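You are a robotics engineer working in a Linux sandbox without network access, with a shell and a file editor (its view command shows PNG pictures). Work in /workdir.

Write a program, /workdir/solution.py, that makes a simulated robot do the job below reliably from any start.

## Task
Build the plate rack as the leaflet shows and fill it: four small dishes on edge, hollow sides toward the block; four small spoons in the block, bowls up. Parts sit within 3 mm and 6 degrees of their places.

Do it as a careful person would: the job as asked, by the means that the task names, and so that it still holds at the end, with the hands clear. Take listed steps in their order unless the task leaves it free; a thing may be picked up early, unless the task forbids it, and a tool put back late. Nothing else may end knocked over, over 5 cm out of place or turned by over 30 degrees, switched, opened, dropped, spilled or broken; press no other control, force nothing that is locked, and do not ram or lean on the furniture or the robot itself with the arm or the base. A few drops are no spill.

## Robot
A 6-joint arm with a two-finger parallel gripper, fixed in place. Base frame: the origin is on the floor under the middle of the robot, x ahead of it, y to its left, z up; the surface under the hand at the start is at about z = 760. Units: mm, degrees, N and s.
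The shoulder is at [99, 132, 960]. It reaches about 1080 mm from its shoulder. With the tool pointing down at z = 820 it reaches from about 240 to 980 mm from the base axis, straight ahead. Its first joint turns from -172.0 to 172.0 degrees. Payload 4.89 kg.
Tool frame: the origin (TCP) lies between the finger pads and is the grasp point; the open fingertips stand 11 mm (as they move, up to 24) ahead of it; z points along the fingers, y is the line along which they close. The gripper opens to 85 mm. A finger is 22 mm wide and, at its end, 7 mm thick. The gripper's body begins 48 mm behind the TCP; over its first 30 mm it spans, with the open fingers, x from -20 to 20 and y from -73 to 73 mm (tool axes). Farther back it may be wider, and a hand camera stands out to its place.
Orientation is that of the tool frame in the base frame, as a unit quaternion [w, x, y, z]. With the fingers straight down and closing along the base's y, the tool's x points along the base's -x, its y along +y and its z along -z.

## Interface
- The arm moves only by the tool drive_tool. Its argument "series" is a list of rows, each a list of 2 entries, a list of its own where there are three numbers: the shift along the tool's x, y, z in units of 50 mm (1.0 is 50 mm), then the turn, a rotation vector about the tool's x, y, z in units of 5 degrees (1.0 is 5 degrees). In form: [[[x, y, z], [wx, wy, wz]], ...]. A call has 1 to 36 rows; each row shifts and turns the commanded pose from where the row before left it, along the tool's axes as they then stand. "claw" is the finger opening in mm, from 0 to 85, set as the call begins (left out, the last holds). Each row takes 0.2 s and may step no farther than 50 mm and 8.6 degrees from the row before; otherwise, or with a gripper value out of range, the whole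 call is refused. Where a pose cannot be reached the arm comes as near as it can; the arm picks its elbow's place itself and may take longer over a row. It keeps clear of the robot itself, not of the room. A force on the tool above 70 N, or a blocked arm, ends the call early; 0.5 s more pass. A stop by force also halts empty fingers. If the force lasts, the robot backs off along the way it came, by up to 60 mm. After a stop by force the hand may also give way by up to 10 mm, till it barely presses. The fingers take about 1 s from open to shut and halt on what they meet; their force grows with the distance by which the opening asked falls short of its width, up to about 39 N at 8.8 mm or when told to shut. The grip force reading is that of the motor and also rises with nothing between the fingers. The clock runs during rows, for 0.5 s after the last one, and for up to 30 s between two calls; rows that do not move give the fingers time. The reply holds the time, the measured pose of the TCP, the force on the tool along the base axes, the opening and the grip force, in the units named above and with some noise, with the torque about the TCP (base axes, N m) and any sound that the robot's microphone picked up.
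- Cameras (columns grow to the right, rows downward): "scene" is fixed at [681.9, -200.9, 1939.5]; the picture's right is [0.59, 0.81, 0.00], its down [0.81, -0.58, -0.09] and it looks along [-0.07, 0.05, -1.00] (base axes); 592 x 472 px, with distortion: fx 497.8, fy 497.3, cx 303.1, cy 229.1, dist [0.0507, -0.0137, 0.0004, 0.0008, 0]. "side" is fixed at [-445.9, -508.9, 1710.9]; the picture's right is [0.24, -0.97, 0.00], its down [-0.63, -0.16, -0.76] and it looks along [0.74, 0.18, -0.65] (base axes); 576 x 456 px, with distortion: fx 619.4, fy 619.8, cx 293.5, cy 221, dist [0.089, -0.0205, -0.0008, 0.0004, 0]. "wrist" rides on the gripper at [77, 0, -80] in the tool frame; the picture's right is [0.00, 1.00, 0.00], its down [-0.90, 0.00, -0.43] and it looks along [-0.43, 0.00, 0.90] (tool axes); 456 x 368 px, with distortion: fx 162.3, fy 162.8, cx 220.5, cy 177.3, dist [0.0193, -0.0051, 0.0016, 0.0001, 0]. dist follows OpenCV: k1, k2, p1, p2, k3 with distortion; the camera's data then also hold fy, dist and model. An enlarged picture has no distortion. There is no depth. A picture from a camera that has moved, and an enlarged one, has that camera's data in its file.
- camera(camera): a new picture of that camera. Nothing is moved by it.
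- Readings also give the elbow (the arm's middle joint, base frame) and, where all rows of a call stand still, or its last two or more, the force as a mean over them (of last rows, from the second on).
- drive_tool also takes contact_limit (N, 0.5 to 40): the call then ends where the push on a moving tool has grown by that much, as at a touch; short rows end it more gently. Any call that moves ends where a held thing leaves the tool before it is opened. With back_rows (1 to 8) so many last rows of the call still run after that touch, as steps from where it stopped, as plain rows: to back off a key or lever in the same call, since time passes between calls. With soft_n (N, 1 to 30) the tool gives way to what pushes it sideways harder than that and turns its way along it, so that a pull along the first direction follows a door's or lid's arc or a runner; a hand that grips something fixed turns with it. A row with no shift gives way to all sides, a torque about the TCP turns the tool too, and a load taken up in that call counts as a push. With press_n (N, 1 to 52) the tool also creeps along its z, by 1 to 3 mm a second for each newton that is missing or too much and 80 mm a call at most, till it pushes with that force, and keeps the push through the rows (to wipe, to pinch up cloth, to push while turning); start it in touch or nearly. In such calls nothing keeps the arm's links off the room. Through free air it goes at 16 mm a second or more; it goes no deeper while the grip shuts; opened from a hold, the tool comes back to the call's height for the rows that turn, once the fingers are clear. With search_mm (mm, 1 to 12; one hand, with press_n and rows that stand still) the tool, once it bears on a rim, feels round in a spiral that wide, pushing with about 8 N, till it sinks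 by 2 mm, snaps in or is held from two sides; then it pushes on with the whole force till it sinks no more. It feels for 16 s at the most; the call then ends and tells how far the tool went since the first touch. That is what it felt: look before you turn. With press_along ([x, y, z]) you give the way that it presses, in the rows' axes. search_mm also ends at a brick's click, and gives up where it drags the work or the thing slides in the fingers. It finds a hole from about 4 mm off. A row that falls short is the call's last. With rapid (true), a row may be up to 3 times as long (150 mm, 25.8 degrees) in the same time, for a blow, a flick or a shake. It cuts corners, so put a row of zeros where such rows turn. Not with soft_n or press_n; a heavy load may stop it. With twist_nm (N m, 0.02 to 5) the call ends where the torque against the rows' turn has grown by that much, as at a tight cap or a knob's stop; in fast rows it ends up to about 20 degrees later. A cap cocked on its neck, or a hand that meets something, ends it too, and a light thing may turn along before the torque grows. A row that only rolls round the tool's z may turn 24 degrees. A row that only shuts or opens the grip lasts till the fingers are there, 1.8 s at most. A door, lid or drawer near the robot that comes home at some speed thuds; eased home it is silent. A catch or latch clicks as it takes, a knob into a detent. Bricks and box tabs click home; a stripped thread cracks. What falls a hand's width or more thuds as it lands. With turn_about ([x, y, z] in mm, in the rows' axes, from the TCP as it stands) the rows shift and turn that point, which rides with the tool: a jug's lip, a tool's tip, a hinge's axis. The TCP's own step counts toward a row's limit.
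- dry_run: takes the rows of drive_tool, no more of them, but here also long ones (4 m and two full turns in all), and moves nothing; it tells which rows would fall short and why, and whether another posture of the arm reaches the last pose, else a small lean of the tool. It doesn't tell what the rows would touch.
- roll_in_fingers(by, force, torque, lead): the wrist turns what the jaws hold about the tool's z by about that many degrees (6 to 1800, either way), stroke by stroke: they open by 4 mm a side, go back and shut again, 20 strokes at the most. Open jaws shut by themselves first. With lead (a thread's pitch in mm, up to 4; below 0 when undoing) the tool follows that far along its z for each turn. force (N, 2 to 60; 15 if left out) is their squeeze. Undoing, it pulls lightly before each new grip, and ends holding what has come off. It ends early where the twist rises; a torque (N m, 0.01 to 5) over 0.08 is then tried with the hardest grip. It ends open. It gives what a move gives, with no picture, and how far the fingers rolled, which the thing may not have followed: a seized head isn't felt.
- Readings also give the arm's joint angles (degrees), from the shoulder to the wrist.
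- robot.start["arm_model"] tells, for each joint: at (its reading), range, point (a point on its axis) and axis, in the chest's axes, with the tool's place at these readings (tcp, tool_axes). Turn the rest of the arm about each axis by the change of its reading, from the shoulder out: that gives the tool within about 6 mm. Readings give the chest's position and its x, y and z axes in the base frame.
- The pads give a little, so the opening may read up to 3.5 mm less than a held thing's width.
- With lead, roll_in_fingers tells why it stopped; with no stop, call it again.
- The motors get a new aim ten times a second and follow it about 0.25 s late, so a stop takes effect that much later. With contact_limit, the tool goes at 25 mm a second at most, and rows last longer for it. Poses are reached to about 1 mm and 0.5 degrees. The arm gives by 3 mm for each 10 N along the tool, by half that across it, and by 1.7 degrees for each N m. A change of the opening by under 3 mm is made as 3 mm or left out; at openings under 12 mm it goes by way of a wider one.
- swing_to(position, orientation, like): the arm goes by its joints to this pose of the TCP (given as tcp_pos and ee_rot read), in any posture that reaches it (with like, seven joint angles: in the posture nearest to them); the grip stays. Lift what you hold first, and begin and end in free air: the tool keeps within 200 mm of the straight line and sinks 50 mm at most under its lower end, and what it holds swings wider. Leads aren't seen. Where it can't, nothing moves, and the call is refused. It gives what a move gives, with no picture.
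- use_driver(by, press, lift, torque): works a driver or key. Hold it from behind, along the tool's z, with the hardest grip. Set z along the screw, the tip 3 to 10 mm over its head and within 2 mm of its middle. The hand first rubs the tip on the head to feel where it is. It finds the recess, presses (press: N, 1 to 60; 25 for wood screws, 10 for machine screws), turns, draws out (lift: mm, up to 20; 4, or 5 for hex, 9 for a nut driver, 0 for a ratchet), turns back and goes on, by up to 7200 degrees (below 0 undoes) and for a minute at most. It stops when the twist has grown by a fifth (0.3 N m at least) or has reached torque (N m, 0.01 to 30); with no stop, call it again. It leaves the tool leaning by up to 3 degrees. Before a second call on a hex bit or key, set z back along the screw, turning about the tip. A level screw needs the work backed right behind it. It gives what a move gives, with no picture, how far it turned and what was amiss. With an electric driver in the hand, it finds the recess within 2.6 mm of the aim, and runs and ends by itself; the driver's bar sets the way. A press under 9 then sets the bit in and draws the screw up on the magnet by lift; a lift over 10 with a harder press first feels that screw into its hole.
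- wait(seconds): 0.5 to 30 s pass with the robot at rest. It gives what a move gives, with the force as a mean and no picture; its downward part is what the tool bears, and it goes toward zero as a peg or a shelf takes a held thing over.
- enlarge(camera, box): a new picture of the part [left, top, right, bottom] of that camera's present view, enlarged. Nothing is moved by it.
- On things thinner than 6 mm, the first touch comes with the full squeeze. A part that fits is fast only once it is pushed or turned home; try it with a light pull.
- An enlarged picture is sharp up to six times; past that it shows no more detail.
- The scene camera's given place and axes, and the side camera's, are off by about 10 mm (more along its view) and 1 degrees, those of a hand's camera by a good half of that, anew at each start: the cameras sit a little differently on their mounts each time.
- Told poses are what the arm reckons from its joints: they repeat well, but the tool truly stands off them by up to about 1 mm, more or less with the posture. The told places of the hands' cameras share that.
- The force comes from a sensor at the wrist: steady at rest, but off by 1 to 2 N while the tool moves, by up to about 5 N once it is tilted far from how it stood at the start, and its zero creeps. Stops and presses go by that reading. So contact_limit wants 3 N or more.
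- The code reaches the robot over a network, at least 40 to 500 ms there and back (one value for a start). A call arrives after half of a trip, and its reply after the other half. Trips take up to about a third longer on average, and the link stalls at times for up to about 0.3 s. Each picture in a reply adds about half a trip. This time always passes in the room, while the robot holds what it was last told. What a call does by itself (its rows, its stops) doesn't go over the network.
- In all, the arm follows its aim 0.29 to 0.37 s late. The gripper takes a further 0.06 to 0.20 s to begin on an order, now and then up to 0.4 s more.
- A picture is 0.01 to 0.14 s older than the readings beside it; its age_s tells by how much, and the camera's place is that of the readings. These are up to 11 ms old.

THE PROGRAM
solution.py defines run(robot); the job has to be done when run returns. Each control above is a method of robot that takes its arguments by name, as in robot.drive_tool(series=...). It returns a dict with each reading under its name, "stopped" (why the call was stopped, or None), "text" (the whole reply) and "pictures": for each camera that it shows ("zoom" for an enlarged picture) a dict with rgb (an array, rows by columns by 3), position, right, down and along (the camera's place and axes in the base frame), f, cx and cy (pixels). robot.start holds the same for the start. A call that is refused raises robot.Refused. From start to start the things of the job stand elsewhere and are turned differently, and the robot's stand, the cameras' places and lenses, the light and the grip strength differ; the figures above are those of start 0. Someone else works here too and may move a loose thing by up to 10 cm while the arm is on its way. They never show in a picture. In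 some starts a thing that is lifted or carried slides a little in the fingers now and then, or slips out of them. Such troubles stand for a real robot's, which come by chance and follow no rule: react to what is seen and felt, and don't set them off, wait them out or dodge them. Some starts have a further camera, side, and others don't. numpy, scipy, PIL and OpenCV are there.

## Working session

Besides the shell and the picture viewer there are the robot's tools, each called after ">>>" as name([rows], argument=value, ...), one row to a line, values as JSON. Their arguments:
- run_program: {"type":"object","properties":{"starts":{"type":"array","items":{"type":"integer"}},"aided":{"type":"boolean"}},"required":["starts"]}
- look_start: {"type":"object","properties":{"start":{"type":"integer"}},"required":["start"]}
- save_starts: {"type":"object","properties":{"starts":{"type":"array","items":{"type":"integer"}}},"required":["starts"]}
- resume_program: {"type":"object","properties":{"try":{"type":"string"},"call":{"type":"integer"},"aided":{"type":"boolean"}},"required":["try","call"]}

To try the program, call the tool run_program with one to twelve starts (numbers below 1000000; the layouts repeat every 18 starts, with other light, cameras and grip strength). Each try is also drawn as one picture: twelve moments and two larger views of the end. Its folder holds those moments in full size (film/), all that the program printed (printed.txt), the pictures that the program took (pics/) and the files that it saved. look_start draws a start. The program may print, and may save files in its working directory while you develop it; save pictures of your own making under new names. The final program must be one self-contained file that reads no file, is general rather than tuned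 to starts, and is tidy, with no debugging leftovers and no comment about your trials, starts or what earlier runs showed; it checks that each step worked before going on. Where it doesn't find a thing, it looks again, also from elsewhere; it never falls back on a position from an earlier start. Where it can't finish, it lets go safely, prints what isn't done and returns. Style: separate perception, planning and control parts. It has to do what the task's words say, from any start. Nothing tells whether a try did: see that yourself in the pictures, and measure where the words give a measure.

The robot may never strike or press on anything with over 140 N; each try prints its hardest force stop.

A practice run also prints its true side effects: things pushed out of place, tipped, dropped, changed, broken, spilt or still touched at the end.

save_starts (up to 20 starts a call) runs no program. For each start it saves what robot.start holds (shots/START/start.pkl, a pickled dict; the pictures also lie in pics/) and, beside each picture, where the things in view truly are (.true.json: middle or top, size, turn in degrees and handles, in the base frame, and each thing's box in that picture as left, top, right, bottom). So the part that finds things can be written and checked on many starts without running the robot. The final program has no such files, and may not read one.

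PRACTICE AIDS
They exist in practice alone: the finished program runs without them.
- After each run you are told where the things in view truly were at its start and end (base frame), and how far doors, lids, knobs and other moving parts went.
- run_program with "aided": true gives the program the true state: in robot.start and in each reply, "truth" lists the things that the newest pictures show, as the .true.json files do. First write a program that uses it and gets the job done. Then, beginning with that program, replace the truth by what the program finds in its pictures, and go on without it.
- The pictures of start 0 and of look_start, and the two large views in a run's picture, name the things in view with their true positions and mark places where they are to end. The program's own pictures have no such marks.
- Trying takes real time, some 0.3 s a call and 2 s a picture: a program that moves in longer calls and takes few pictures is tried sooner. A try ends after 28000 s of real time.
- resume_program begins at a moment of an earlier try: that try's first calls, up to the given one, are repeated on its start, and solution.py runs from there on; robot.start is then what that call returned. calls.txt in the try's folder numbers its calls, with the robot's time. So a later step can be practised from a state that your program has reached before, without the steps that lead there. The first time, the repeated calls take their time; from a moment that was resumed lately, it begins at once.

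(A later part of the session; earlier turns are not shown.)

View /workdir/pics/a.png

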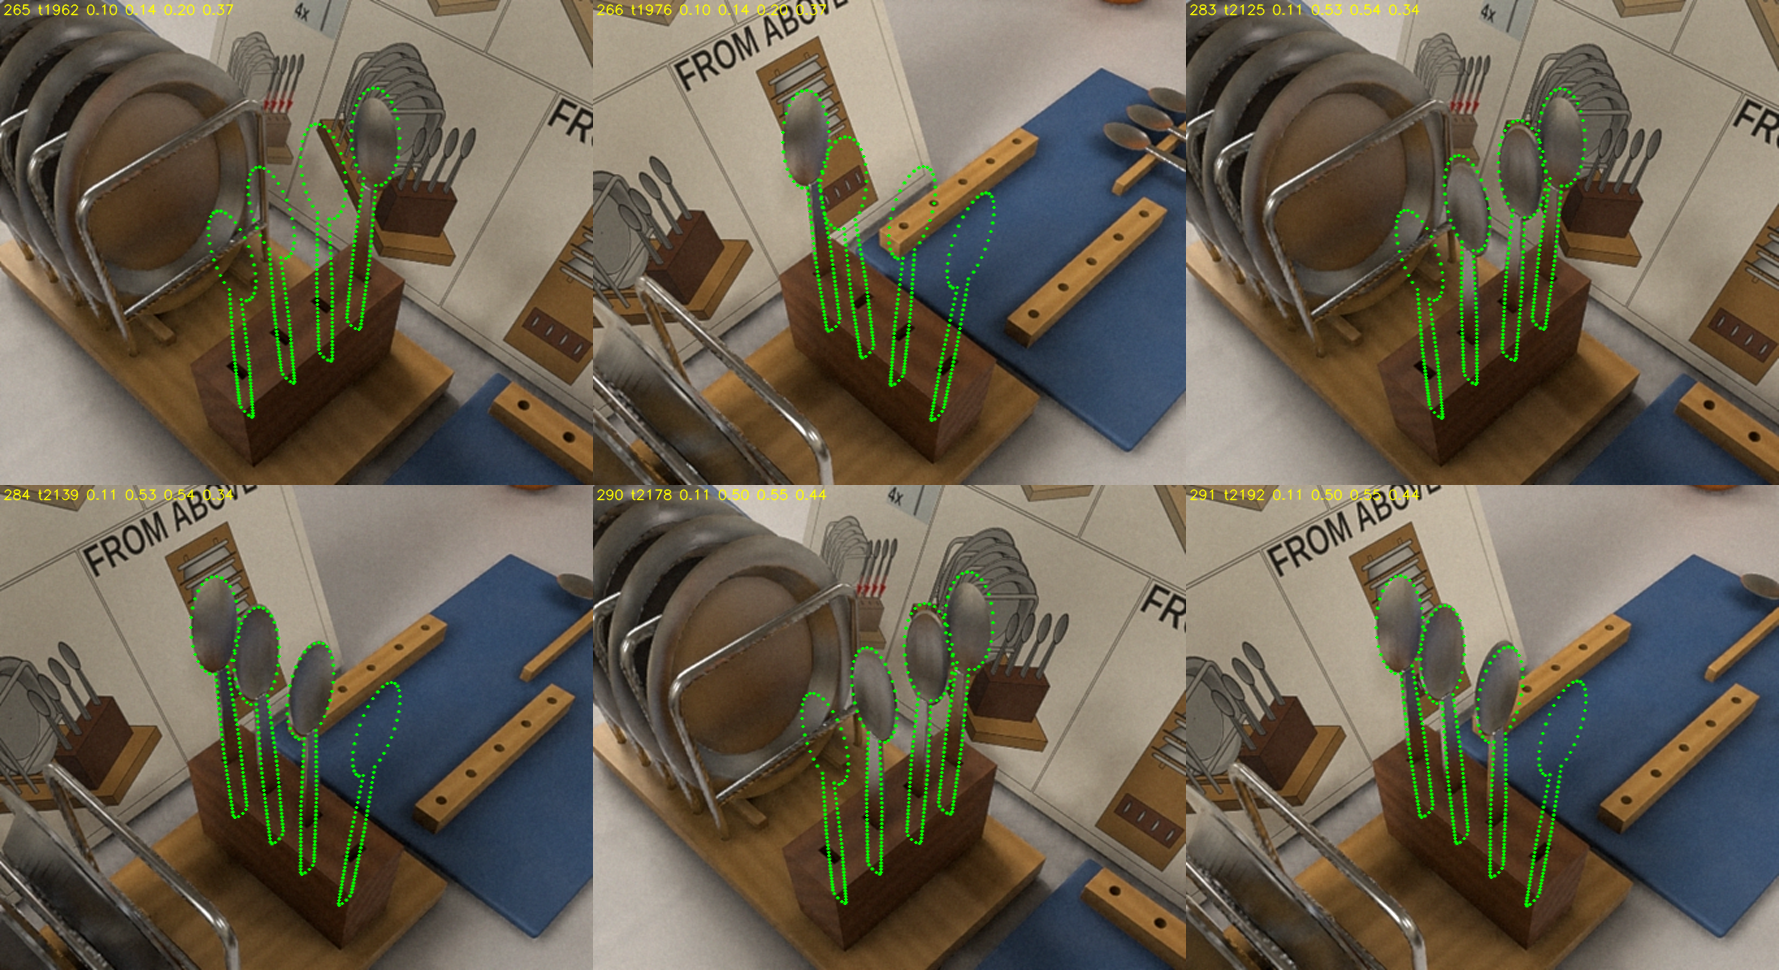

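```bash
cd /workdir; ls; wc -l src/*; cat src/00_geometry.py src/10_parts.py
```

```text
dev
mont.py
pics
runs
shots
solution.py
src
start0
tab.py
  117 src/00_geometry.py
  197 src/10_parts.py
   27 src/15_hand.py
  171 src/20_perception.py
  285 src/22_search.py
  442 src/30_planning.py
  153 src/40_control.py
  204 src/50_scout.py
  231 src/60_build.py
 1827 total
"""Builds the plate rack of the leaflet and fills it with four dishes and four spoons.

Lengths are in mm, angles in degrees, forces in N.  A pose is a 4 x 4 matrix; without
further words it is given in the robot's base frame.
"""
import itertools
from functools import cached_property
from typing import Callable, NamedTuple

import cv2
import numpy as np
from scipy import fft, ndimage
from scipy.optimize import least_squares
from scipy.spatial.distance import cdist
from scipy.spatial.transform import Rotation

TABLE, BOARD = 760, 8   # the height of the table, and that of the boards which may lie on it

# ----------------------------------------------------------------------------------------
# Geometry
# ----------------------------------------------------------------------------------------

EX, EY, UP = np.eye(3)


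def unit(vector):
    vector = np.asarray(vector, float)
    return vector / np.linalg.norm(vector, axis=-1, keepdims=True)


def pose(rotation=np.eye(3), place=(0, 0, 0)):
    result = np.eye(4)
    result[:3, :3] = rotation
    result[:3, 3] = place
    return result


def rotation(vector):
    """The matrix of a rotation vector in degrees."""
    return cv2.Rodrigues(np.radians(np.asarray(vector, float)))[0]


def rotation_vector(matrix):
    return Rotation.from_matrix(matrix[:3, :3]).as_rotvec(degrees=True)


def shift(*vector):
    return pose(place=np.ravel(vector))


def turn(axis, degrees):
    return pose(rotation(unit(axis) * degrees))


def nudge(six):
    """The pose of three shifts and a rotation vector."""
    return pose(rotation(six[3:]), six[:3])


def inverse(a):
    return pose(a[:3, :3].T, -a[:3, :3].T @ a[:3, 3])


def apply(a, points):
    return np.asarray(points, float) @ a[:3, :3].T + a[:3, 3]


def frame(place, z, x):
    """A pose whose z axis is z and whose x axis is as near to x as can be."""
    z = unit(z)
    x = unit(np.asarray(x, float) - z * np.dot(x, z))
    return pose(np.c_[x, np.cross(z, x), z], place)


def heading(degrees):
    return np.array([np.cos(np.radians(degrees)), np.sin(np.radians(degrees)), 0.0])


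def bearing(vector):
    return np.degrees(np.arctan2(vector[1], vector[0]))


def level(vector):
    return unit([vector[0], vector[1], 0.0])


def angle_between(a, b):
    return np.degrees(np.arccos(np.clip(np.dot(unit(a), unit(b)), -1, 1)))


def apart(a, b):
    """The distance and the angle between two poses."""
    return np.linalg.norm(a[:3, 3] - b[:3, 3]), np.linalg.norm(rotation_vector(inverse(a) @ b))


def blend(a, b, share):
    spin = rotation_vector(inverse(a) @ b)
    return pose(a[:3, :3] @ rotation(spin * share), a[:3, 3] + share * (b[:3, 3] - a[:3, 3]))


def corners(*ranges):
    return np.array(list(itertools.product(*ranges)), float)


def line(a, b, step, spin):
    """Poses from a to b that are at most this step and this turn apart."""
    distance, angle = apart(a, b)
    count = int(max(1, np.ceil(distance / step), np.ceil(angle / spin)))
    return [blend(a, b, (i + 1) / count) for i in range(count)]


def lines(poses, step, spin):
    return [between for a, b in zip(poses, poses[1:]) for between in line(a, b, step, spin)]


def turn_at(point, axis, degrees):
    return shift(point) @ turn(axis, degrees) @ shift(-np.asarray(point))


# ----------------------------------------------------------------------------------------
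# The parts: their outlines, their bulk and their places on the rack
# ----------------------------------------------------------------------------------------
# An outline has one row for each spot on an edge: place, direction, and a wire's radius.


def polyline(points, step, radius=0.0, closed=False):
    points, rows = np.asarray(points, float), []
    for a, b in zip(points, np.roll(points, -1, 0) if closed else points[1:]):
        count = max(1, round(np.linalg.norm(b - a) / step))
        rows += [np.r_[a + (b - a) * (i + 0.5) / count, unit(b - a), radius] for i in range(count)]
    return np.array(rows)


def arc(centre, first, second, count, begin=0, end=360, radius=0.0):
    """Part of the ellipse with the half axes first and second."""
    angles = np.radians(begin + (np.arange(count) + 0.5) / count * (end - begin))[:, None]
    cos, sin = np.cos(angles), np.sin(angles)
    return np.c_[centre + cos * first + sin * second, unit(cos * second - sin * first), np.full(count, radius)]


def rectangle(centre, half_x, half_y, step):
    signs = np.array([[-1, -1, 0], [1, -1, 0], [1, 1, 0], [-1, 1, 0]])
    return polyline(centre + signs * [half_x, half_y, 0], step, closed=True)


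def moved_outline(a, rows):
    return np.c_[apply(a, rows[:, :3]), rows[:, 3:6] @ a[:3, :3].T, rows[:, 6]]


def balls(points, radius):
    return np.c_[points, np.full(len(points), float(radius))]


def beads(a, b, count, radius):
    return balls(np.linspace(a, b, count), radius)


def moved_balls(a, spheres):
    return np.c_[apply(a, spheres[:, :3]), spheres[:, 3]]


class Solid(NamedTuple):
    """A box, or a cylinder about z if it is a disc."""
    pose: np.ndarray
    half: tuple
    disc: bool = False


def distances(spheres, solids):
    """How far each ball is from the nearest solid."""
    if not solids:
        return np.full(len(spheres), np.inf)
    poses = np.array([solid.pose for solid in solids])
    half = np.array([solid.half for solid in solids], float)
    discs = np.array([solid.disc for solid in solids])
    local = np.abs((spheres[:, :3] - poses[:, None, :3, 3]) @ poses[:, :3, :3])
    local[discs, :, 0] = np.hypot(local[discs, :, 0], local[discs, :, 1])
    local[discs, :, 1] = 0
    beyond = local - half[:, None]
    gaps = np.linalg.norm(np.maximum(beyond, 0), axis=2) + np.minimum(beyond.max(2), 0)
    return gaps.min(0) - spheres[:, 3]


class Kind:
    """A kind of thing: its outline, solids for when it stands, and balls for when it is carried."""

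    def __init__(self, name, outline, solids, spheres=np.zeros((0, 4)), twin=None):
        self.name, self.outline, self.solids, self.balls = name, outline, solids, spheres
        self.twins = [np.eye(4)] if twin is None else [np.eye(4), turn(twin, 180)]
        self.middle = (outline[:, :3].min(0) + outline[:, :3].max(0)) / 2
        self.normal = np.linalg.svd(outline[:, :3] - outline[:, :3].mean(0), full_matrices=False)[2][2]

    def hull(self, where, margin=0.0):
        """The corners of a box round a thing of this kind."""
        points = self.outline[:, :3]
        return apply(where, corners(*zip(points.min(0) - margin, points.max(0) + margin)))

    def bulk(self, where):
        return [solid._replace(pose=where @ solid.pose) for solid in self.solids]

    def lowest(self, where):
        return min(solid.pose[2, 3] - np.abs(solid.pose[2, :3]) @ solid.half for solid in self.bulk(where))


# The base: origin in the middle of its top, x toward the dowels.
BASE_HEIGHT, HOLE_Y, HOLE_RADIUS, HOLE_DEPTH = 20, 58, 3.2, 14
DOWEL_X, DOWEL_Y, DOWEL_HEIGHT, RIB_Y = 90, 35, 12, 36
DIVIDER_ROW = (-125, -95, -65, -35, -5)
HOLES = corners(DIVIDER_ROW, [-HOLE_Y, HOLE_Y], [0])
BASE = Kind('base', rectangle((0, 0, 0), 150, 75, 7), [Solid(shift(0, 0, -10), (150, 75, 10))]
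            + [Solid(shift(DOWEL_X, y, 6), (4, 4, 6), True) for y in (-DOWEL_Y, DOWEL_Y)]
            + [Solid(shift(-65, y, 3.5), (74, 4, 3.5)) for y in (-RIB_Y, RIB_Y)], twin=UP)


def base_silhouette(eye):
    """The base's outline from an eye given in its axes: where a side shows, its lower edge."""
    rows = BASE.outline.copy()
    rows[((eye - rows[:, :3]) * np.cross(rows[:, 3:6], UP)).sum(1) > 0, 2] -= BASE_HEIGHT
    return rows


# A divider: origin in the middle of its top bar, x along the bar, legs down.
WIRE, LEG, CROSSBAR = 2.8, 127, 80.2
WIRES = np.r_[
    polyline([[-48, 0, 0], [48, 0, 0]], 5, WIRE),
    polyline([[-54, 0, -CROSSBAR], [54, 0, -CROSSBAR]], 6, WIRE),
    polyline([[-58, 0, -11], [-58, 0, 5 - LEG]], 6, WIRE),
    polyline([[58, 0, -11], [58, 0, 5 - LEG]], 6, WIRE),
    arc([48, 0, -10], 10 * EX, 10 * UP, 3, 0, 90, WIRE),
    arc([-48, 0, -10], 10 * EX, 10 * UP, 3, 90, 180, WIRE)]
DIVIDER = Kind('divider', WIRES, [Solid(shift(0, 0, -62), (61, 3, 65))],
               balls(np.r_[WIRES[::2, :3], corners([-58, 58], [0], [4 - LEG])], 4), UP)
SOCKETS = Solid(shift(0, 0, -118), (70, 18, 10))

# The block: origin in the middle of its top, x along its row of slots.
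BLOCK_HEIGHT, SLOT_DEPTH = 60, 44
SLOT_ROW = (-45, -15, 15, 45)
BLOCK = Kind('block', np.concatenate(
    [rectangle((0, 0, 0), 60, 20, 4)] + [rectangle((x, 0, 0), 2.5, 6.3, 3) for x in SLOT_ROW]),
    [Solid(shift(0, 0, -30), (60, 20, 30))],
    balls(corners([-52, -26, 0, 26, 52], [-12, 12], [-8, -30, -52]), 12), UP)

# A dish: origin in the middle of its rim, z out of the hollow.
RIM, BRIM, FLOOR, DISH_HEIGHT = 70.5, 58.5, 51, 18
DISH = Kind('dish', arc([0, 0, -0.7], 69.8 * EX, 69.8 * EY, 90),
            [Solid(shift(0, 0, -9), (RIM, RIM, 9), True)],
            np.r_[balls(arc([0, 0, -2], 66 * EX, 66 * EY, 20)[:, :3], 6),
                  balls(arc([0, 0, -10], 44 * EX, 44 * EY, 12)[:, :3], 10)])


def dish_profile(eye):
    """What shows of a dish from an eye in its rim's plane, given in its axes: its wall's sides and its floor."""
    facing, half = bearing(eye), np.degrees(np.arccos(BRIM / np.hypot(*eye[:2])))
    walls = [polyline([BRIM * heading(degrees) - 1.5 * UP, FLOOR * heading(degrees) - DISH_HEIGHT * UP], 1.5)[1:-1]
             for degrees in (facing - half, facing + half)]
    return np.concatenate(walls + [arc(-DISH_HEIGHT * UP, FLOOR * EX, FLOOR * EY, 24, facing - half + 12, facing + half - 12)])


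# A spoon: origin in its middle, x toward the bowl, z across its flat.
SPOON_END, BOWL = 68, ([47.7, 0, 1.1], 20.4 * EX, 13.1 * EY)
SPOON = Kind('spoon', np.concatenate(
    [polyline([[30, 3.5 * s, 1], [-12, 5.5 * s, 1], [-65.5, 5.5 * s, 1], [-68, 3.5 * s, 1], [-68, 0, 1]], 3)
     for s in (1, -1)] + [arc(*BOWL, 28, -155, 155)]),
    [Solid(shift(-19, 0, 0), (49, 5.5, 1.5)), Solid(shift(48.5, 0, 0), (19.5, 13, 3))],
    np.r_[balls(corners(range(-63, 40, 14), [0], [0]), 6), balls(corners([42, 56], [0], [0]), 13)], EX)

# What shows of a spoon between the fingers: the handle's two ends and the shoulders of the bowl.
HELD_SPOON = np.concatenate(
    [polyline(np.multiply(points, [1, side, 1]), step) for side in (1, -1) for points, step in (
        ([[-36, 5.5, 1], [-65.5, 5.5, 1]], 2), ([[-68, 3.5, 1], [-68, 0, 1]], 0.8),
        ([[10, 4.45, 1], [26, 3.7, 1]], 2), ([[30, 2.5, 1], [30, 0, 1]], 0.8))]
    + [arc(*BOWL, 4, *ends) for ends in ((143, 160), (-160, -143))])

STEEL = (DIVIDER, DISH, SPOON)

# The leaflet on its stand: origin in the middle of its foot, x to its right, y toward its back.
# Its outline is the boldest of its print: the base in the plan view and in the six pictures.
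SHEET, LEAFLET_HEIGHT = turn(EX, 60), 266
PICTURED_BASES = ((-138.5, 171, 1), (-38, 150.5, 1), (63, 158, 1), (163.5, 149.5, 1), (-139, 25, 1), (-7.5, 19, 1.5))
LEAFLET = Kind('leaflet', moved_outline(SHEET, np.concatenate(
    [rectangle((126, 70.3, 0), 25.8, 51.6, 6)]
    + [polyline([x, y, 0] + size * np.array([[-57.7, 33, 0], [0, 0, 0], [33.5, 14.2, 0]]), 6)
       for x, y, size in PICTURED_BASES])),
    [Solid(SHEET @ shift(0, 154, -3), (214, 154, 6)), Solid(shift(0, 170, 110), (210, 40, 110))])


class Place:
    """Where on the base the leaflet wants a part, and the height below which it is hidden there."""

    def __init__(self, kind, where, sunk=0):
        self.kind, self.pose, self.sunk = kind, where, sunk


# The leaflet's steps, in their order.
STEPS = [
    [Place(DIVIDER, frame([x, 0, LEG - HOLE_DEPTH], UP, EY)) for x in DIVIDER_ROW],
    [Place(BLOCK, frame([DOWEL_X, 0, BLOCK_HEIGHT], UP, EY))],
    [Place(DISH, frame([x + 22.7, 0, RIM], EX, UP)) for x in DIVIDER_ROW[-2::-1]],
    [Place(SPOON, frame([DOWEL_X, y, BLOCK_HEIGHT - SLOT_DEPTH + SPOON_END], EY, UP), BLOCK_HEIGHT) for y in SLOT_ROW]]
PLACES = [place for step in STEPS for place in step]


def above(height, where, rows):
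    """The rows of an outline that lie above a height when it has that pose."""
    return rows[apply(where, rows[:, :3])[:, 2] > height]


def rack_outline(built, eye):
    """What shows well of the rack from an eye given in the base's axes: base, free holes and block."""
    parts = [base_silhouette(eye)]
    for place in STEPS[0]:
        if place not in built:
            parts += [arc([place.pose[0, 3], y, 0], HOLE_RADIUS * EX, HOLE_RADIUS * EY, 8) for y in (-HOLE_Y, HOLE_Y)]
    return np.concatenate(parts + [moved_outline(place.pose, BLOCK.outline) for place in built if place.kind is BLOCK])
```

```bash
cd /workdir; cat src/15_hand.py src/20_perception.py
```

```text
# ----------------------------------------------------------------------------------------
# The hand, in the tool's axes
# ----------------------------------------------------------------------------------------

FINGER_WIDTH, FINGER_THICKNESS = 22, 7
TOOL_DOWN = pose(np.diag([-1.0, 1.0, -1.0]))
HAND_CAMERA = frame([77, 0, -80], [-0.4305, 0, 0.9026], EY)
PALM = np.r_[beads([0, 0, -262], [0, 0, -92], 8, 43),
             beads([0, -48, -66], [0, 48, -66], 7, 23),
             beads([0, -22, -38], [0, 22, -38], 3, 17),
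             beads([45, 0, -118], [80, 0, -92], 2, 32)]


def fingertip(opening):
    """How far the fingertips stand ahead of the tool's origin: they swing on links."""
    return np.sqrt(57.5 ** 2 - (opening / 2 - 5.6) ** 2) - 32.9


def fingers(opening):
    return balls(corners([-5, 5], [-opening / 2 - 5, opening / 2 + 5], fingertip(opening) - np.arange(8, 50, 12)), 8.5)


def finger_corners(opening):
    outside = opening / 2 + FINGER_THICKNESS
    return corners([-FINGER_WIDTH / 2, FINGER_WIDTH / 2], [-outside, outside], [fingertip(opening)])


# ----------------------------------------------------------------------------------------
# Perception: cameras, and outlines fitted to the edges in their pictures
# ----------------------------------------------------------------------------------------


def sample(image, pixels):
    pixels = pixels.astype(np.float32)
    return cv2.remap(image, pixels[..., 0], pixels[..., 1], cv2.INTER_LINEAR, borderMode=cv2.BORDER_CONSTANT)


def gradients(rgb):
    """The slopes of brightness and colour along a picture's columns and rows."""
    light = np.sqrt(cv2.GaussianBlur(rgb.astype(np.float32), (0, 0), 0.8) + 4)
    mix = (2 * light - light.mean(2, keepdims=True)) / np.float32(np.sqrt(3))
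    return [cv2.Sobel(mix, cv2.CV_32F, dx, 1 - dx, ksize=3) / 8 for dx in (1, 0)]


class View:
    """A picture with its camera's pose; one from the hand also knows the tool's pose and opening."""

    def __init__(self, picture, eye, tool=None, opening=None):
        self.rgb = np.ascontiguousarray(np.asarray(picture['rgb'])[..., :3])
        self.eye, self.tool, self.opening = eye, tool, opening
        self.size = np.array(self.rgb.shape[1::-1])
        self.focal = np.array([picture['f'], picture.get('fy', picture['f'])])
        self.centre = np.array([picture['cx'], picture['cy']])
        self.lens = np.asarray(picture.get('dist', np.zeros(5)), float)

    @cached_property
    def slopes(self):
        return gradients(self.rgb)

    def project(self, points):
        local = apply(inverse(self.eye), points)
        flat = local[..., :2] / np.maximum(local[..., 2:], 1.0)
        if self.lens.any():
            k1, k2, p1, p2, k3 = self.lens
            x, y = flat[..., 0], flat[..., 1]
            square = np.minimum(x * x + y * y, 4.0)
            gain = 1 + square * (k1 + square * (k2 + square * k3))
            flat = np.stack([x * gain + 2 * p1 * x * y + p2 * (square + 2 * x * x),
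                             y * gain + 2 * p2 * x * y + p1 * (square + 2 * y * y)], -1)
        return self.centre + self.focal * flat

    def on_plane(self, pixels, plane):
        """Where the pixels' rays meet the x-y plane of a pose."""
        flat = (np.atleast_2d(pixels) - self.centre) / self.focal
        if self.lens.any():
            flat = cv2.undistortPoints(flat[:, None], np.eye(3), self.lens)[:, 0]
        rays = np.c_[flat, np.ones(len(flat))] @ self.eye[:3, :3].T
        lengths = (plane[:3, 3] - self.eye[:3, 3]) @ plane[:3, 2] / (rays @ plane[:3, 2])
        return self.eye[:3, 3] + rays * lengths[:, None]

    def shows(self, points):
        """Which points are in the picture and not behind the fingers."""
        pixels = self.project(points)
        shown = (pixels > 2).all(-1) & (pixels < self.size - 3).all(-1)
        shown &= unit(points - self.eye[:3, 3]) @ self.eye[:3, 2] > 0.3
        if self.opening is None:
            return shown
        local, eye = (apply(inverse(self.tool), p) for p in (points, self.eye[:3, 3]))
        for x in (13, 6, 0, -6, -12):
            share = (x - eye[0]) / np.minimum(local[..., 0] - eye[0], -1e-6)
            crossing = eye + share[..., None] * (local - eye)
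            back = fingertip(self.opening) - crossing[..., 2]
            aside = np.abs(crossing[..., 1]) - self.opening / 2
            thickness = np.interp(back, [6, 8, 36, 42, 50], [9.5, 16, 18, 40, 70])
            shown &= ~((share < 1) & (back > -2) & (aside < thickness) & ((aside > -1.5) | (back > 36)))
        return shown


def edge_strength(slopes, normals, floor=0.15):
    """From 0 to 1, how clearly the slopes run across an edge and not along it."""
    slope_x, slope_y = slopes
    x, y = normals[..., :1], normals[..., 1:]
    across = np.linalg.norm(slope_x * x + slope_y * y, axis=-1)
    along = np.linalg.norm(slope_y * x - slope_x * y, axis=-1)
    excess = np.maximum(across - along, 0)
    return 0.9 * excess ** 2 / (excess ** 2 + floor ** 2) + 0.1 * np.minimum(excess, 1)


def nearby_edges(view, rows, reach, keep=5):
    """For the shown rows of a placed outline: which they are, the way across them, and the
    offsets and strengths of the best edges along that way."""
    points, tangents, radii = rows[:, :3], rows[:, 3:6], rows[:, 6:]
    across = np.cross(tangents, unit(points - view.eye[:3, 3]))
    sines = np.linalg.norm(across, axis=1)
    across /= sines[:, None] + 1e-9
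    shown = (sines > 0.12) & view.shows(points + across * radii) & view.shows(points - across * radii)
    points, tangents, radii, across = points[shown], tangents[shown], radii[shown], across[shown]
    if not shown.any():
        return shown, across, np.zeros((0, keep)), np.zeros((0, keep))
    pixels = view.project(points)
    along = unit(view.project(points + 0.1 * tangents) - pixels)[:, None]
    normals = along[..., ::-1] * [1, -1]
    scales = ((view.project(points + 0.1 * across) - pixels) * normals[:, 0]).sum(1, keepdims=True) / 0.1
    step = min(0.7 / np.median(np.abs(scales)), reach / 3)
    offsets = np.arange(-np.ceil(reach / step) - 1, np.ceil(reach / step) + 2) * step

    def slopes(aside):
        spots = pixels[:, None] + (scales * (offsets + aside))[..., None] * normals
        return np.array([sum(sample(slope, spots + k * along) for k in (-2, 0, 2)) / 3 for slope in view.slopes])

    if radii.any():
        left, right = slopes(radii), slopes(-radii)
        profile = np.sqrt(edge_strength(left, normals) * edge_strength(right, normals))
        profile = np.minimum(profile, edge_strength((left - right) / 2, normals))
    else:
        profile = edge_strength(slopes(0), normals)
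    before, here, after = profile[:, :-2], profile[:, 1:-1], profile[:, 2:]
    peaks = np.where((here > before) & (here >= after), here, 0)
    best = np.argsort(-peaks * (1 - 0.2 * np.abs(offsets[1:-1]) / reach), axis=1)[:, :keep]
    before, here, after, peaks = (np.take_along_axis(a, best, 1) for a in (before, here, after, peaks))
    between = np.clip(0.5 * (before - after) / np.minimum(before - 2 * here + after, -1e-9), -0.5, 0.5)
    return shown, across, offsets[1:-1][best] + step * between, peaks


class Fit(NamedTuple):
    """A pose, how well the shown outline lies on edges there (0 to 1), and how much of it was shown."""
    pose: np.ndarray
    quality: float
    shown: int


def fit(views, outline, guess, spread, reaches=(8, 3, 1.5), tolerance=0.5, about=None):
    """Moves an outline onto the pictures' edges.

    The spread tells how far the guess may be off, as three shifts and three turns in the axes
    of the pose 'about' (the guess itself if there is none).
    """
    about = guess if about is None else about
    own, lengthwise = inverse(about) @ guess, np.abs(outline[:, 3]) > 0.7
    outline = moved_outline(own, outline)
    basis = np.diag(np.asarray(spread, float))[np.asarray(spread) > 0]
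    state, identity, chance = np.zeros(len(basis)), np.eye(len(basis)), np.random.default_rng(0)
    for reach in reaches:
        rows = moved_outline(about @ nudge(state @ basis), outline)
        motions = np.stack([apply(about @ nudge((state + 1e-3 * e) @ basis), outline[:, :3]) - rows[:, :3]
                            for e in identity], -1) / 1e-3
        found = [nearby_edges(view, rows, reach) for view in views]
        slopes = np.concatenate([np.einsum('ni,nik->nk', across, motions[shown]) for shown, across, _, _ in found])
        offsets = np.concatenate([edges[2] for edges in found]) + (slopes @ state)[:, None]
        weights = np.concatenate([edges[3] for edges in found])
        if len(slopes) < 8 or weights.sum() < 1:
            return Fit(guess, 0.0, len(slopes))

        def support(states, width):
            return weights * np.exp(-0.5 * (((states @ slopes.T)[:, :, None] - offsets) / width) ** 2)

        def merit(states, width):
            return support(states, width).max(2).sum(1) - (states ** 2).sum(1)

        width, states = max(tolerance, reach / 10), state[None]
        if reach != reaches[-1]:
            picks = chance.choice(offsets.size, (500, len(basis)), p=(weights / weights.sum()).ravel())
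            a, b = slopes[picks // offsets.shape[1]], offsets.ravel()[picks][..., None]
            drawn = np.linalg.solve(a.transpose(0, 2, 1) @ a + identity * width ** 2, a.transpose(0, 2, 1) @ b)
            states = np.r_[states, drawn[..., 0]]
            states = states[np.argsort(-merit(states, 2 * width))[:24]]
        for soft in width * np.array([2, 1.5, 1, 1, 1, 1]):
            backing = support(states, soft)
            weight, offset = backing.max(2), offsets[np.arange(len(offsets)), backing.argmax(2)]
            normal = (slopes.T * weight[:, None]) @ slopes + 2 * soft ** 2 * identity
            states = np.linalg.solve(normal, ((weight * offset) @ slopes)[..., None])[..., 0]
        state = states[np.argmax(merit(states, width))]
    backing = support(state[None], width).max(2)[0]
    lengthwise = np.concatenate([lengthwise[edges[0]] for edges in found])
    shares = [backing[group].mean() for group in (lengthwise, ~lengthwise) if group.sum() >= 4]
    return Fit(about @ nudge(state @ basis) @ own, len(shares) / np.sum(1 / np.maximum(shares, 1e-6)), len(slopes))
```

```bash
cd /workdir; cat src/22_search.py
```

```text
class Survey:
    """Pictures laid onto level planes round a spot, where outlines are sought at any place and turn.

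    A crisp survey keeps only the crests of the edges.
    """

    CELL = 2.5

    def __init__(self, views, centre, radius, crisp=False):
        self.views, self.crisp, self.spectra = views, crisp, {}
        self.count = fft.next_fast_len(int(2 * radius / self.CELL))
        self.corner = np.asarray(centre[:2], float) - self.count * self.CELL / 2

    def edges(self, rgb):
        """The edges of a picture, as complex numbers with twice their direction."""
        slope_x, slope_y = gradients(rgb)
        field = (slope_x + 1j * slope_y) ** 2 @ np.ones(3, np.float32)
        power = np.abs(field)
        if not self.crisp:
            return field / (power + 0.03)
        crest = np.maximum(np.sqrt(power) - cv2.GaussianBlur(np.sqrt(power), (0, 0), 1.5), 0)
        return field / (power + 1e-9) * crest / (crest + 0.02)

    def spectrum(self, height):
        """The transform of the edges on one plane."""
        if height not in self.spectra:
            few = self.count // 6
            steps = ((np.arange(few) + 0.5) * self.count / few - 0.5) * self.CELL
            x, y = np.meshgrid(self.corner[0] + steps, self.corner[1] + steps)
            points = np.dstack([x, y, np.full_like(x, height)])
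            total, cover = np.zeros((self.count, self.count), np.complex64), 0.15
            for view in self.views:
                weight = view.shows(points) * unit(view.eye[:3, 3] - points)[..., 2] ** 3
                if weight.any():
                    pixels, weight = (cv2.resize(a.astype(np.float32), total.shape) for a in (view.project(points), weight))
                    total += weight * self.edges(sample(view.rgb, pixels))
                    cover += weight
            self.spectra[height] = fft.fft2(total / cover)
        return self.spectra[height]

    def candidates(self, outline, rest, turns, count):
        """The likeliest poses of an outline that lies as 'rest' tells, turned about the vertical, with their scores.

        Edges that run on beyond the outline's ends count against it.
        """
        rows = moved_outline(rest, outline)
        rows = rows[np.abs(rows[:, 5]) < 0.95]
        heights = np.round(rest[2, 3] / 4) * 4 + np.round((rows[:, 2] - rest[2, 3]) / 12) * 12
        length, best, best_turn = np.ptp(rows[:, 0]) + 8, -np.inf, 0
        for degrees in turns:
            product = 0
            for height in np.unique(heights):
                template = np.zeros((self.count, self.count), np.complex64)
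                for offset, weight in ((0, 1), (length, -0.25), (-length, -0.25)):
                    layer = moved_outline(turn(UP, degrees) @ shift(offset, 0, 0), rows[heights == height])
                    cells = np.round(layer[:, :2] / self.CELL).astype(int) % self.count
                    np.add.at(template, (cells[:, 1], cells[:, 0]), weight * (layer[:, 4] - 1j * layer[:, 3]) ** 2)
                product = product + self.spectrum(height) * fft.fft2(template).conj()
            score = fft.ifft2(product).real / (rows[:, 3:5] ** 2).sum()
            best, best_turn = np.maximum(best, score), np.where(score > best, degrees, best_turn)
        peaks = np.argwhere(best == ndimage.maximum_filter(best, 9))
        peaks = peaks[np.argsort(-best[tuple(peaks.T)])[:count]]
        return [(best[row, column], shift(*self.corner + self.CELL * np.array([column, row]), 0)
                 @ turn(UP, best_turn[row, column]) @ rest) for row, column in peaks]


class Lie(NamedTuple):
    """A way to lie on the table: the poses above it, the turns to try, how loosely such a pose holds,
    and the least quality of a true fit."""
    poses: list
    turns: range
    spread: tuple
    least: float


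def toppled(bar, tips):
    """The pose of a divider whose top bar and leg tips are at these heights."""
    return shift(0, 0, bar) @ turn(EX, np.degrees(np.arccos((bar - tips) / LEG)))


def slanted(*entries):
    """Poses at these heights, with their x axes sloping by these angles."""
    return [shift(0, 0, height) @ turn(EY, degrees) for height, degrees in entries]


LAID_OUT = {
    BASE: Lie([shift(0, 0, BASE_HEIGHT)], range(0, 180, 3), (4, 4, 0, 0, 0, 2), 0.45),
    LEAFLET: Lie([np.eye(4)], range(0, 360, 3), (5, 5, 0, 0, 0, 2), 0.36),
    BLOCK: Lie([shift(0, 0, 64)], range(0, 180, 5), (4, 4, 4, 4, 4, 3), 0.52),
    DISH: Lie([shift(0, 0, 25)], range(1), (8, 8, 4, 6, 6, 0), 0.48),
    SPOON: Lie([shift(0, 0, 19)], range(0, 360, 5), (4, 3, 3, 0, 2, 3), 0.55),
    DIVIDER: Lie([shift(0, 0, 134)], range(0, 180, 5), (4, 4, 3, 3, 1, 2), 0.35)}
FALLEN = {
    DIVIDER: Lie([toppled(*heights) for heights in ((4, 4), (16, 16), (28, 28), (28, 4), (4, 28), (52, 14), (76, 14),
                                                    (100, 14), (124, 14))], range(0, 360, 6), (5, 8, 5, 6, 3, 6), 0.42),
    BLOCK: Lie(slanted((62, 0), (72, 0), (82, 0), (92, 0), (74, 12), (88, 12)), range(0, 360, 6), (4, 4, 5, 8, 5, 3), 0.5),
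    DISH: Lie(slanted((18, 0), (28, 0), (40, 0), (152, 0), (30, 10), (38, 20), (48, 35), (62, 55), (72, 75), (150, 20)),
              range(0, 360, 15), (8, 8, 6, 8, 8, 0), 0.48),
    SPOON: Lie(slanted((3, 0), (11, 0), (21, 0), (30, 0), (82, 0), *[(height, way * degrees) for way in (1, -1) for height, degrees in (
        (11, 8), (23, 8), (21, 16), (40, 32), (60, 55))]), range(0, 360, 5), (4, 3, 5, 10, 5, 3), 0.52)}


class Thing:
    """A thing of some kind in a pose; if it was found in pictures, how it lies and how good the fit was."""

    def __init__(self, kind, where, lie=None, quality=0.0):
        self.kind, self.pose, self.lie, self.quality = kind, where, lie, quality

    @property
    def points(self):
        return apply(self.pose, self.kind.outline[:, :3])

    @property
    def fallen(self):
        return self.lie is not LAID_OUT[self.kind]

    def overlaps(self, other):
        """Tells whether another thing of its kind has most of its edges in common with it."""
        return other.kind is self.kind and np.median(cdist(self.points, other.points).min(1)) < 6

    def clashes(self, others):
        """Tells whether it shares so much of its edges or of its room with other things that it can't be real."""
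        points, akin = self.points, [other.points for other in others if other.kind is self.kind]
        if akin and np.mean(cdist(points, np.concatenate(akin)).min(1) < 6) > 0.25:
            return True
        points = np.r_[points[::3], apply(self.pose, self.kind.balls[:, :3])]
        return np.mean(distances(balls(points, 0), bulk_of(others)) < -5) > 0.05


def bulk_of(things):
    return [solid for thing in things for solid in thing.kind.bulk(thing.pose)]


def examine(views, kind, lie, guess):
    """The thing that far views show near a guess; those that show it edge on are left out, as any long edge fits there."""
    points = apply(guess, kind.outline[:, :3])
    views = [view for view in views if view.shows(points).mean() > 0.3
             and abs(unit(apply(inverse(guess), view.eye[:3, 3]) - kind.middle) @ kind.normal) > 0.11]
    if len(views) < 2:
        return Thing(kind, guess, lie)
    result = fit(views, kind.outline, guess, lie.spread, (2 * lie.spread[0] + 2, 5, 3), 1.2)
    return Thing(kind, result.pose, lie, result.quality / (1 + 0.3 * len(points) / max(result.shown, 1)))


def greyness(views, points):
    """From 0 to 1, how free of colour the views are at the points: steel is, wood and boards are not."""
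    colours = np.concatenate([sample(view.rgb, view.project(points)[None])[0, view.shows(points)] for view in views]) + 10.0
    return np.sum(colours.min(1) / colours.max(1)) / max(len(colours), 1)


def find(survey, kind, lie, table, count, others=()):
    """The things of a kind that lie in that way in a survey, beside the others that are known, the surest first."""
    guesses = [entry for rest in lie.poses
               for entry in survey.candidates(kind.outline, shift(0, 0, table) @ rest, lie.turns, 2 * count)]
    if kind in STEEL:
        guesses = [(score * greyness(survey.views, apply(guess, kind.balls[:, :3])), guess) for score, guess in guesses]
    guesses = (guess for _, guess in sorted(guesses, key=lambda entry: -entry[0]) if not Thing(kind, guess).clashes(others))
    things = [examine(survey.views, kind, lie, guess) for guess in itertools.islice(guesses, count + 2 * len(lie.poses))]
    return sorted((thing for thing in things if thing.quality > lie.least), key=lambda thing: -thing.quality)


def measure(views, thing):
    """The best fit of a thing in near views, from its pose and from those that are easily taken for it."""
    guesses = [thing.pose]
    if thing.kind is DIVIDER and thing.pose[2, 2] < 0.5:
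        guesses.append(thing.pose @ turn_at([0, 0, -CROSSBAR / 2], EX, 180))
    if thing.kind is SPOON and thing.fallen:
        guesses += [thing.pose @ turn(EX, degrees) for degrees in (-60, -30, 30, 60, 90)]
    result = max((fit(views, thing.kind.outline, guess, thing.lie.spread) for guess in guesses), key=lambda result: result.quality)
    if thing.fallen:
        result = fit(views, thing.kind.outline, result.pose, thing.lie.spread)
    return result


def fit_rack(views, base, built):
    """The base near the pose that it had."""
    outline = rack_outline(built, apply(inverse(base), np.mean([view.eye[:3, 3] for view in views], axis=0)))
    return fit(views, outline, base, (3, 3, 0, 0, 0, 1))


def held_outline(kind, eye):
    """What shows of a thing in the fingers, from an eye given in its axes."""
    return dish_profile(eye) if kind is DISH else HELD_SPOON if kind is SPOON else kind.outline


def fit_held(view, kind, where, play):
    """The pose of a thing in the fingers; if it is not near where it sat, it is sought further off."""
    pads = apply(inverse(where) @ view.tool, [[0, 0, fingertip(0) - 6]])
    about, play = where @ shift(kind.outline[cdist(pads, kind.outline[:, :3]).argmin(), :3]), np.array(play)

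    def attempt(slip, spread, reaches):
        guess = about @ nudge(slip) @ inverse(about) @ where
        return fit([view], held_outline(kind, apply(inverse(guess), view.eye[:3, 3])), guess, spread, reaches, about=about)

    best = attempt(np.zeros(6), play, (8, 3, 1.5))
    for turns, looseness, reaches in ((range(-16, 17, 4), 1, (8, 3, 1.5)), (range(-48, 49, 12), 3, (20, 8, 3, 1.5))):
        if best.quality < 0.45:
            slips = [np.eye(6)[axis] * degrees for axis in (3, 4, 5) if play[axis] > 1.5 for degrees in turns]
            other = max((attempt(slip, play * np.where(play > 0.6, looseness, 1), reaches) for slip in slips),
                        key=lambda result: result.quality * np.sqrt(min(result.shown / max(best.shown, 1), 1)))
            best = other if other.quality > best.quality + 0.1 else best
    return best


STANDING = {DIVIDER: 0.26, BLOCK: 0.35, DISH: 0.41, SPOON: 0.36}   # the least quality of a true fit on the rack


def fit_standing(views, place, base):
    """A part in its place on the rack, where it may lean a little; a dish leans back on a divider."""
    where, kind, spread = base @ place.pose, place.kind, (1.5, 1.5, 1.5, 2.5, 2.5, 2)
    foot = pose(base[:3, :3], [*where[:2, 3], base[2, 3] + place.sunk])
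    if kind is DISH:
        where, spread = where @ turn_at([-RIM, 0, 0], EY, 4), (1.5, 1.5, 1, 0, 1, 1)
    rows = above(base[2, 3] + (RIM if kind is DISH else place.sunk), where, kind.outline)
    return fit(views, rows, where, spread, (9, 4, 1.5), about=foot)


class Sighting(NamedTuple):
    """The bare base in a picture: its pose, the holes that show, and their middles in that picture."""
    view: View
    pose: np.ndarray
    holes: np.ndarray
    pixels: np.ndarray


def sight_base(view, spot):
    """Seeks the pattern of the base's holes among the dark dots on the level plane round a spot."""
    reach = 330
    origin = spot - [reach, reach, 0]
    cells = np.dstack([*np.meshgrid(*[np.arange(2 * reach)] * 2), np.zeros((2 * reach, 2 * reach))])
    flat = sample(view.rgb, view.project(origin + cells))
    ground = cv2.medianBlur(flat, 21).astype(np.float32) + 1
    wood = (ground[..., 0] > 1.5 * ground[..., 2]).astype(np.float32)
    dark = wood * np.maximum(1 - flat[..., 0] / ground[..., 0], 0)
    dots = cv2.GaussianBlur(dark, (0, 0), 2) - cv2.GaussianBlur(dark, (0, 0), 4)
    peaks = (dots == ndimage.maximum_filter(dots, 13)) & (dots > 0.03)
    spots = cells[peaks] @ [1, 1j, 0]
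    first, second = np.nonzero(np.abs(np.abs(spots - spots[:, None]) / (2 * HOLE_Y) - 1) < 0.06)
    if not 0 < len(first) < 30000:
        return None
    factors = (spots[second] - spots[first]) / (2j * HOLE_Y)
    origins = (spots[first] + spots[second]) / 2 - factors * DIVIDER_ROW[2]

    def read(image, points):
        places = origins[:, None] + factors[:, None] * (points @ [1, 1j, 0])
        return ndimage.map_coordinates(image, [places.imag, places.real], order=1), places

    hits, places = read(np.exp(-(ndimage.distance_transform_edt(~peaks) / 5) ** 2), HOLES)
    wooden = read(wood, corners([-125, -80, -35, 40, 90, 135], [-20, 20], [0]))[0].mean(1)
    best = np.argmax(hits.mean(1) + 0.4 * wooden)
    seen = hits[best] > 0.4
    if seen.sum() < 9 or wooden[best] < 0.6:
        return None
    middles = np.array([dot_middle(dark, [place.real, place.imag]) for place in places[best, seen]])
    where = frame(origin + [origins[best].real, origins[best].imag, 0], UP, [factors[best].real, factors[best].imag, 0])
    return Sighting(view, where, HOLES[seen], view.project(origin + np.c_[middles, np.zeros(len(middles))]))


def dot_middle(dark, middle):
    offsets = np.dstack(np.meshgrid(*[np.linspace(-8, 8, 33)] * 2))
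    for radius in (8, 6, 5, 5):
        patch = sample(dark, middle + offsets) * (np.linalg.norm(offsets, axis=2) < radius)
        weight = np.clip(patch / (patch.max() + 1e-9), 0.25, 0.65) - 0.25
        middle = middle + np.einsum('ij,ijk->k', weight, offsets) / (weight.sum() + 1e-9)
    return middle


def calibrate(sightings, base):
    """The camera's mount and the base's pose that explain the holes in several views, and the error left."""
    def poses(state):
        return HAND_CAMERA @ nudge(state[:6]), base @ nudge([*state[6:9], 0, 0, state[9]])

    def errors(state):
        mount, where = poses(state)
        parts = [state[:6] / [30, 30, 30, 5, 5, 5], state[8:9] / 3]
        for view, _, holes, pixels in sightings:
            view.eye = view.tool @ mount
            distance = np.linalg.norm(view.eye[:3, 3] - apply(where, holes.mean(0)))
            parts.append(((view.project(apply(where, holes)) - pixels) * distance / view.focal).ravel())
        return np.concatenate(parts)

    state = least_squares(errors, least_squares(errors, np.zeros(10)).x, loss='soft_l1', f_scale=0.3).x
    return *poses(state), np.percentile(np.abs(errors(state)), 90)
```

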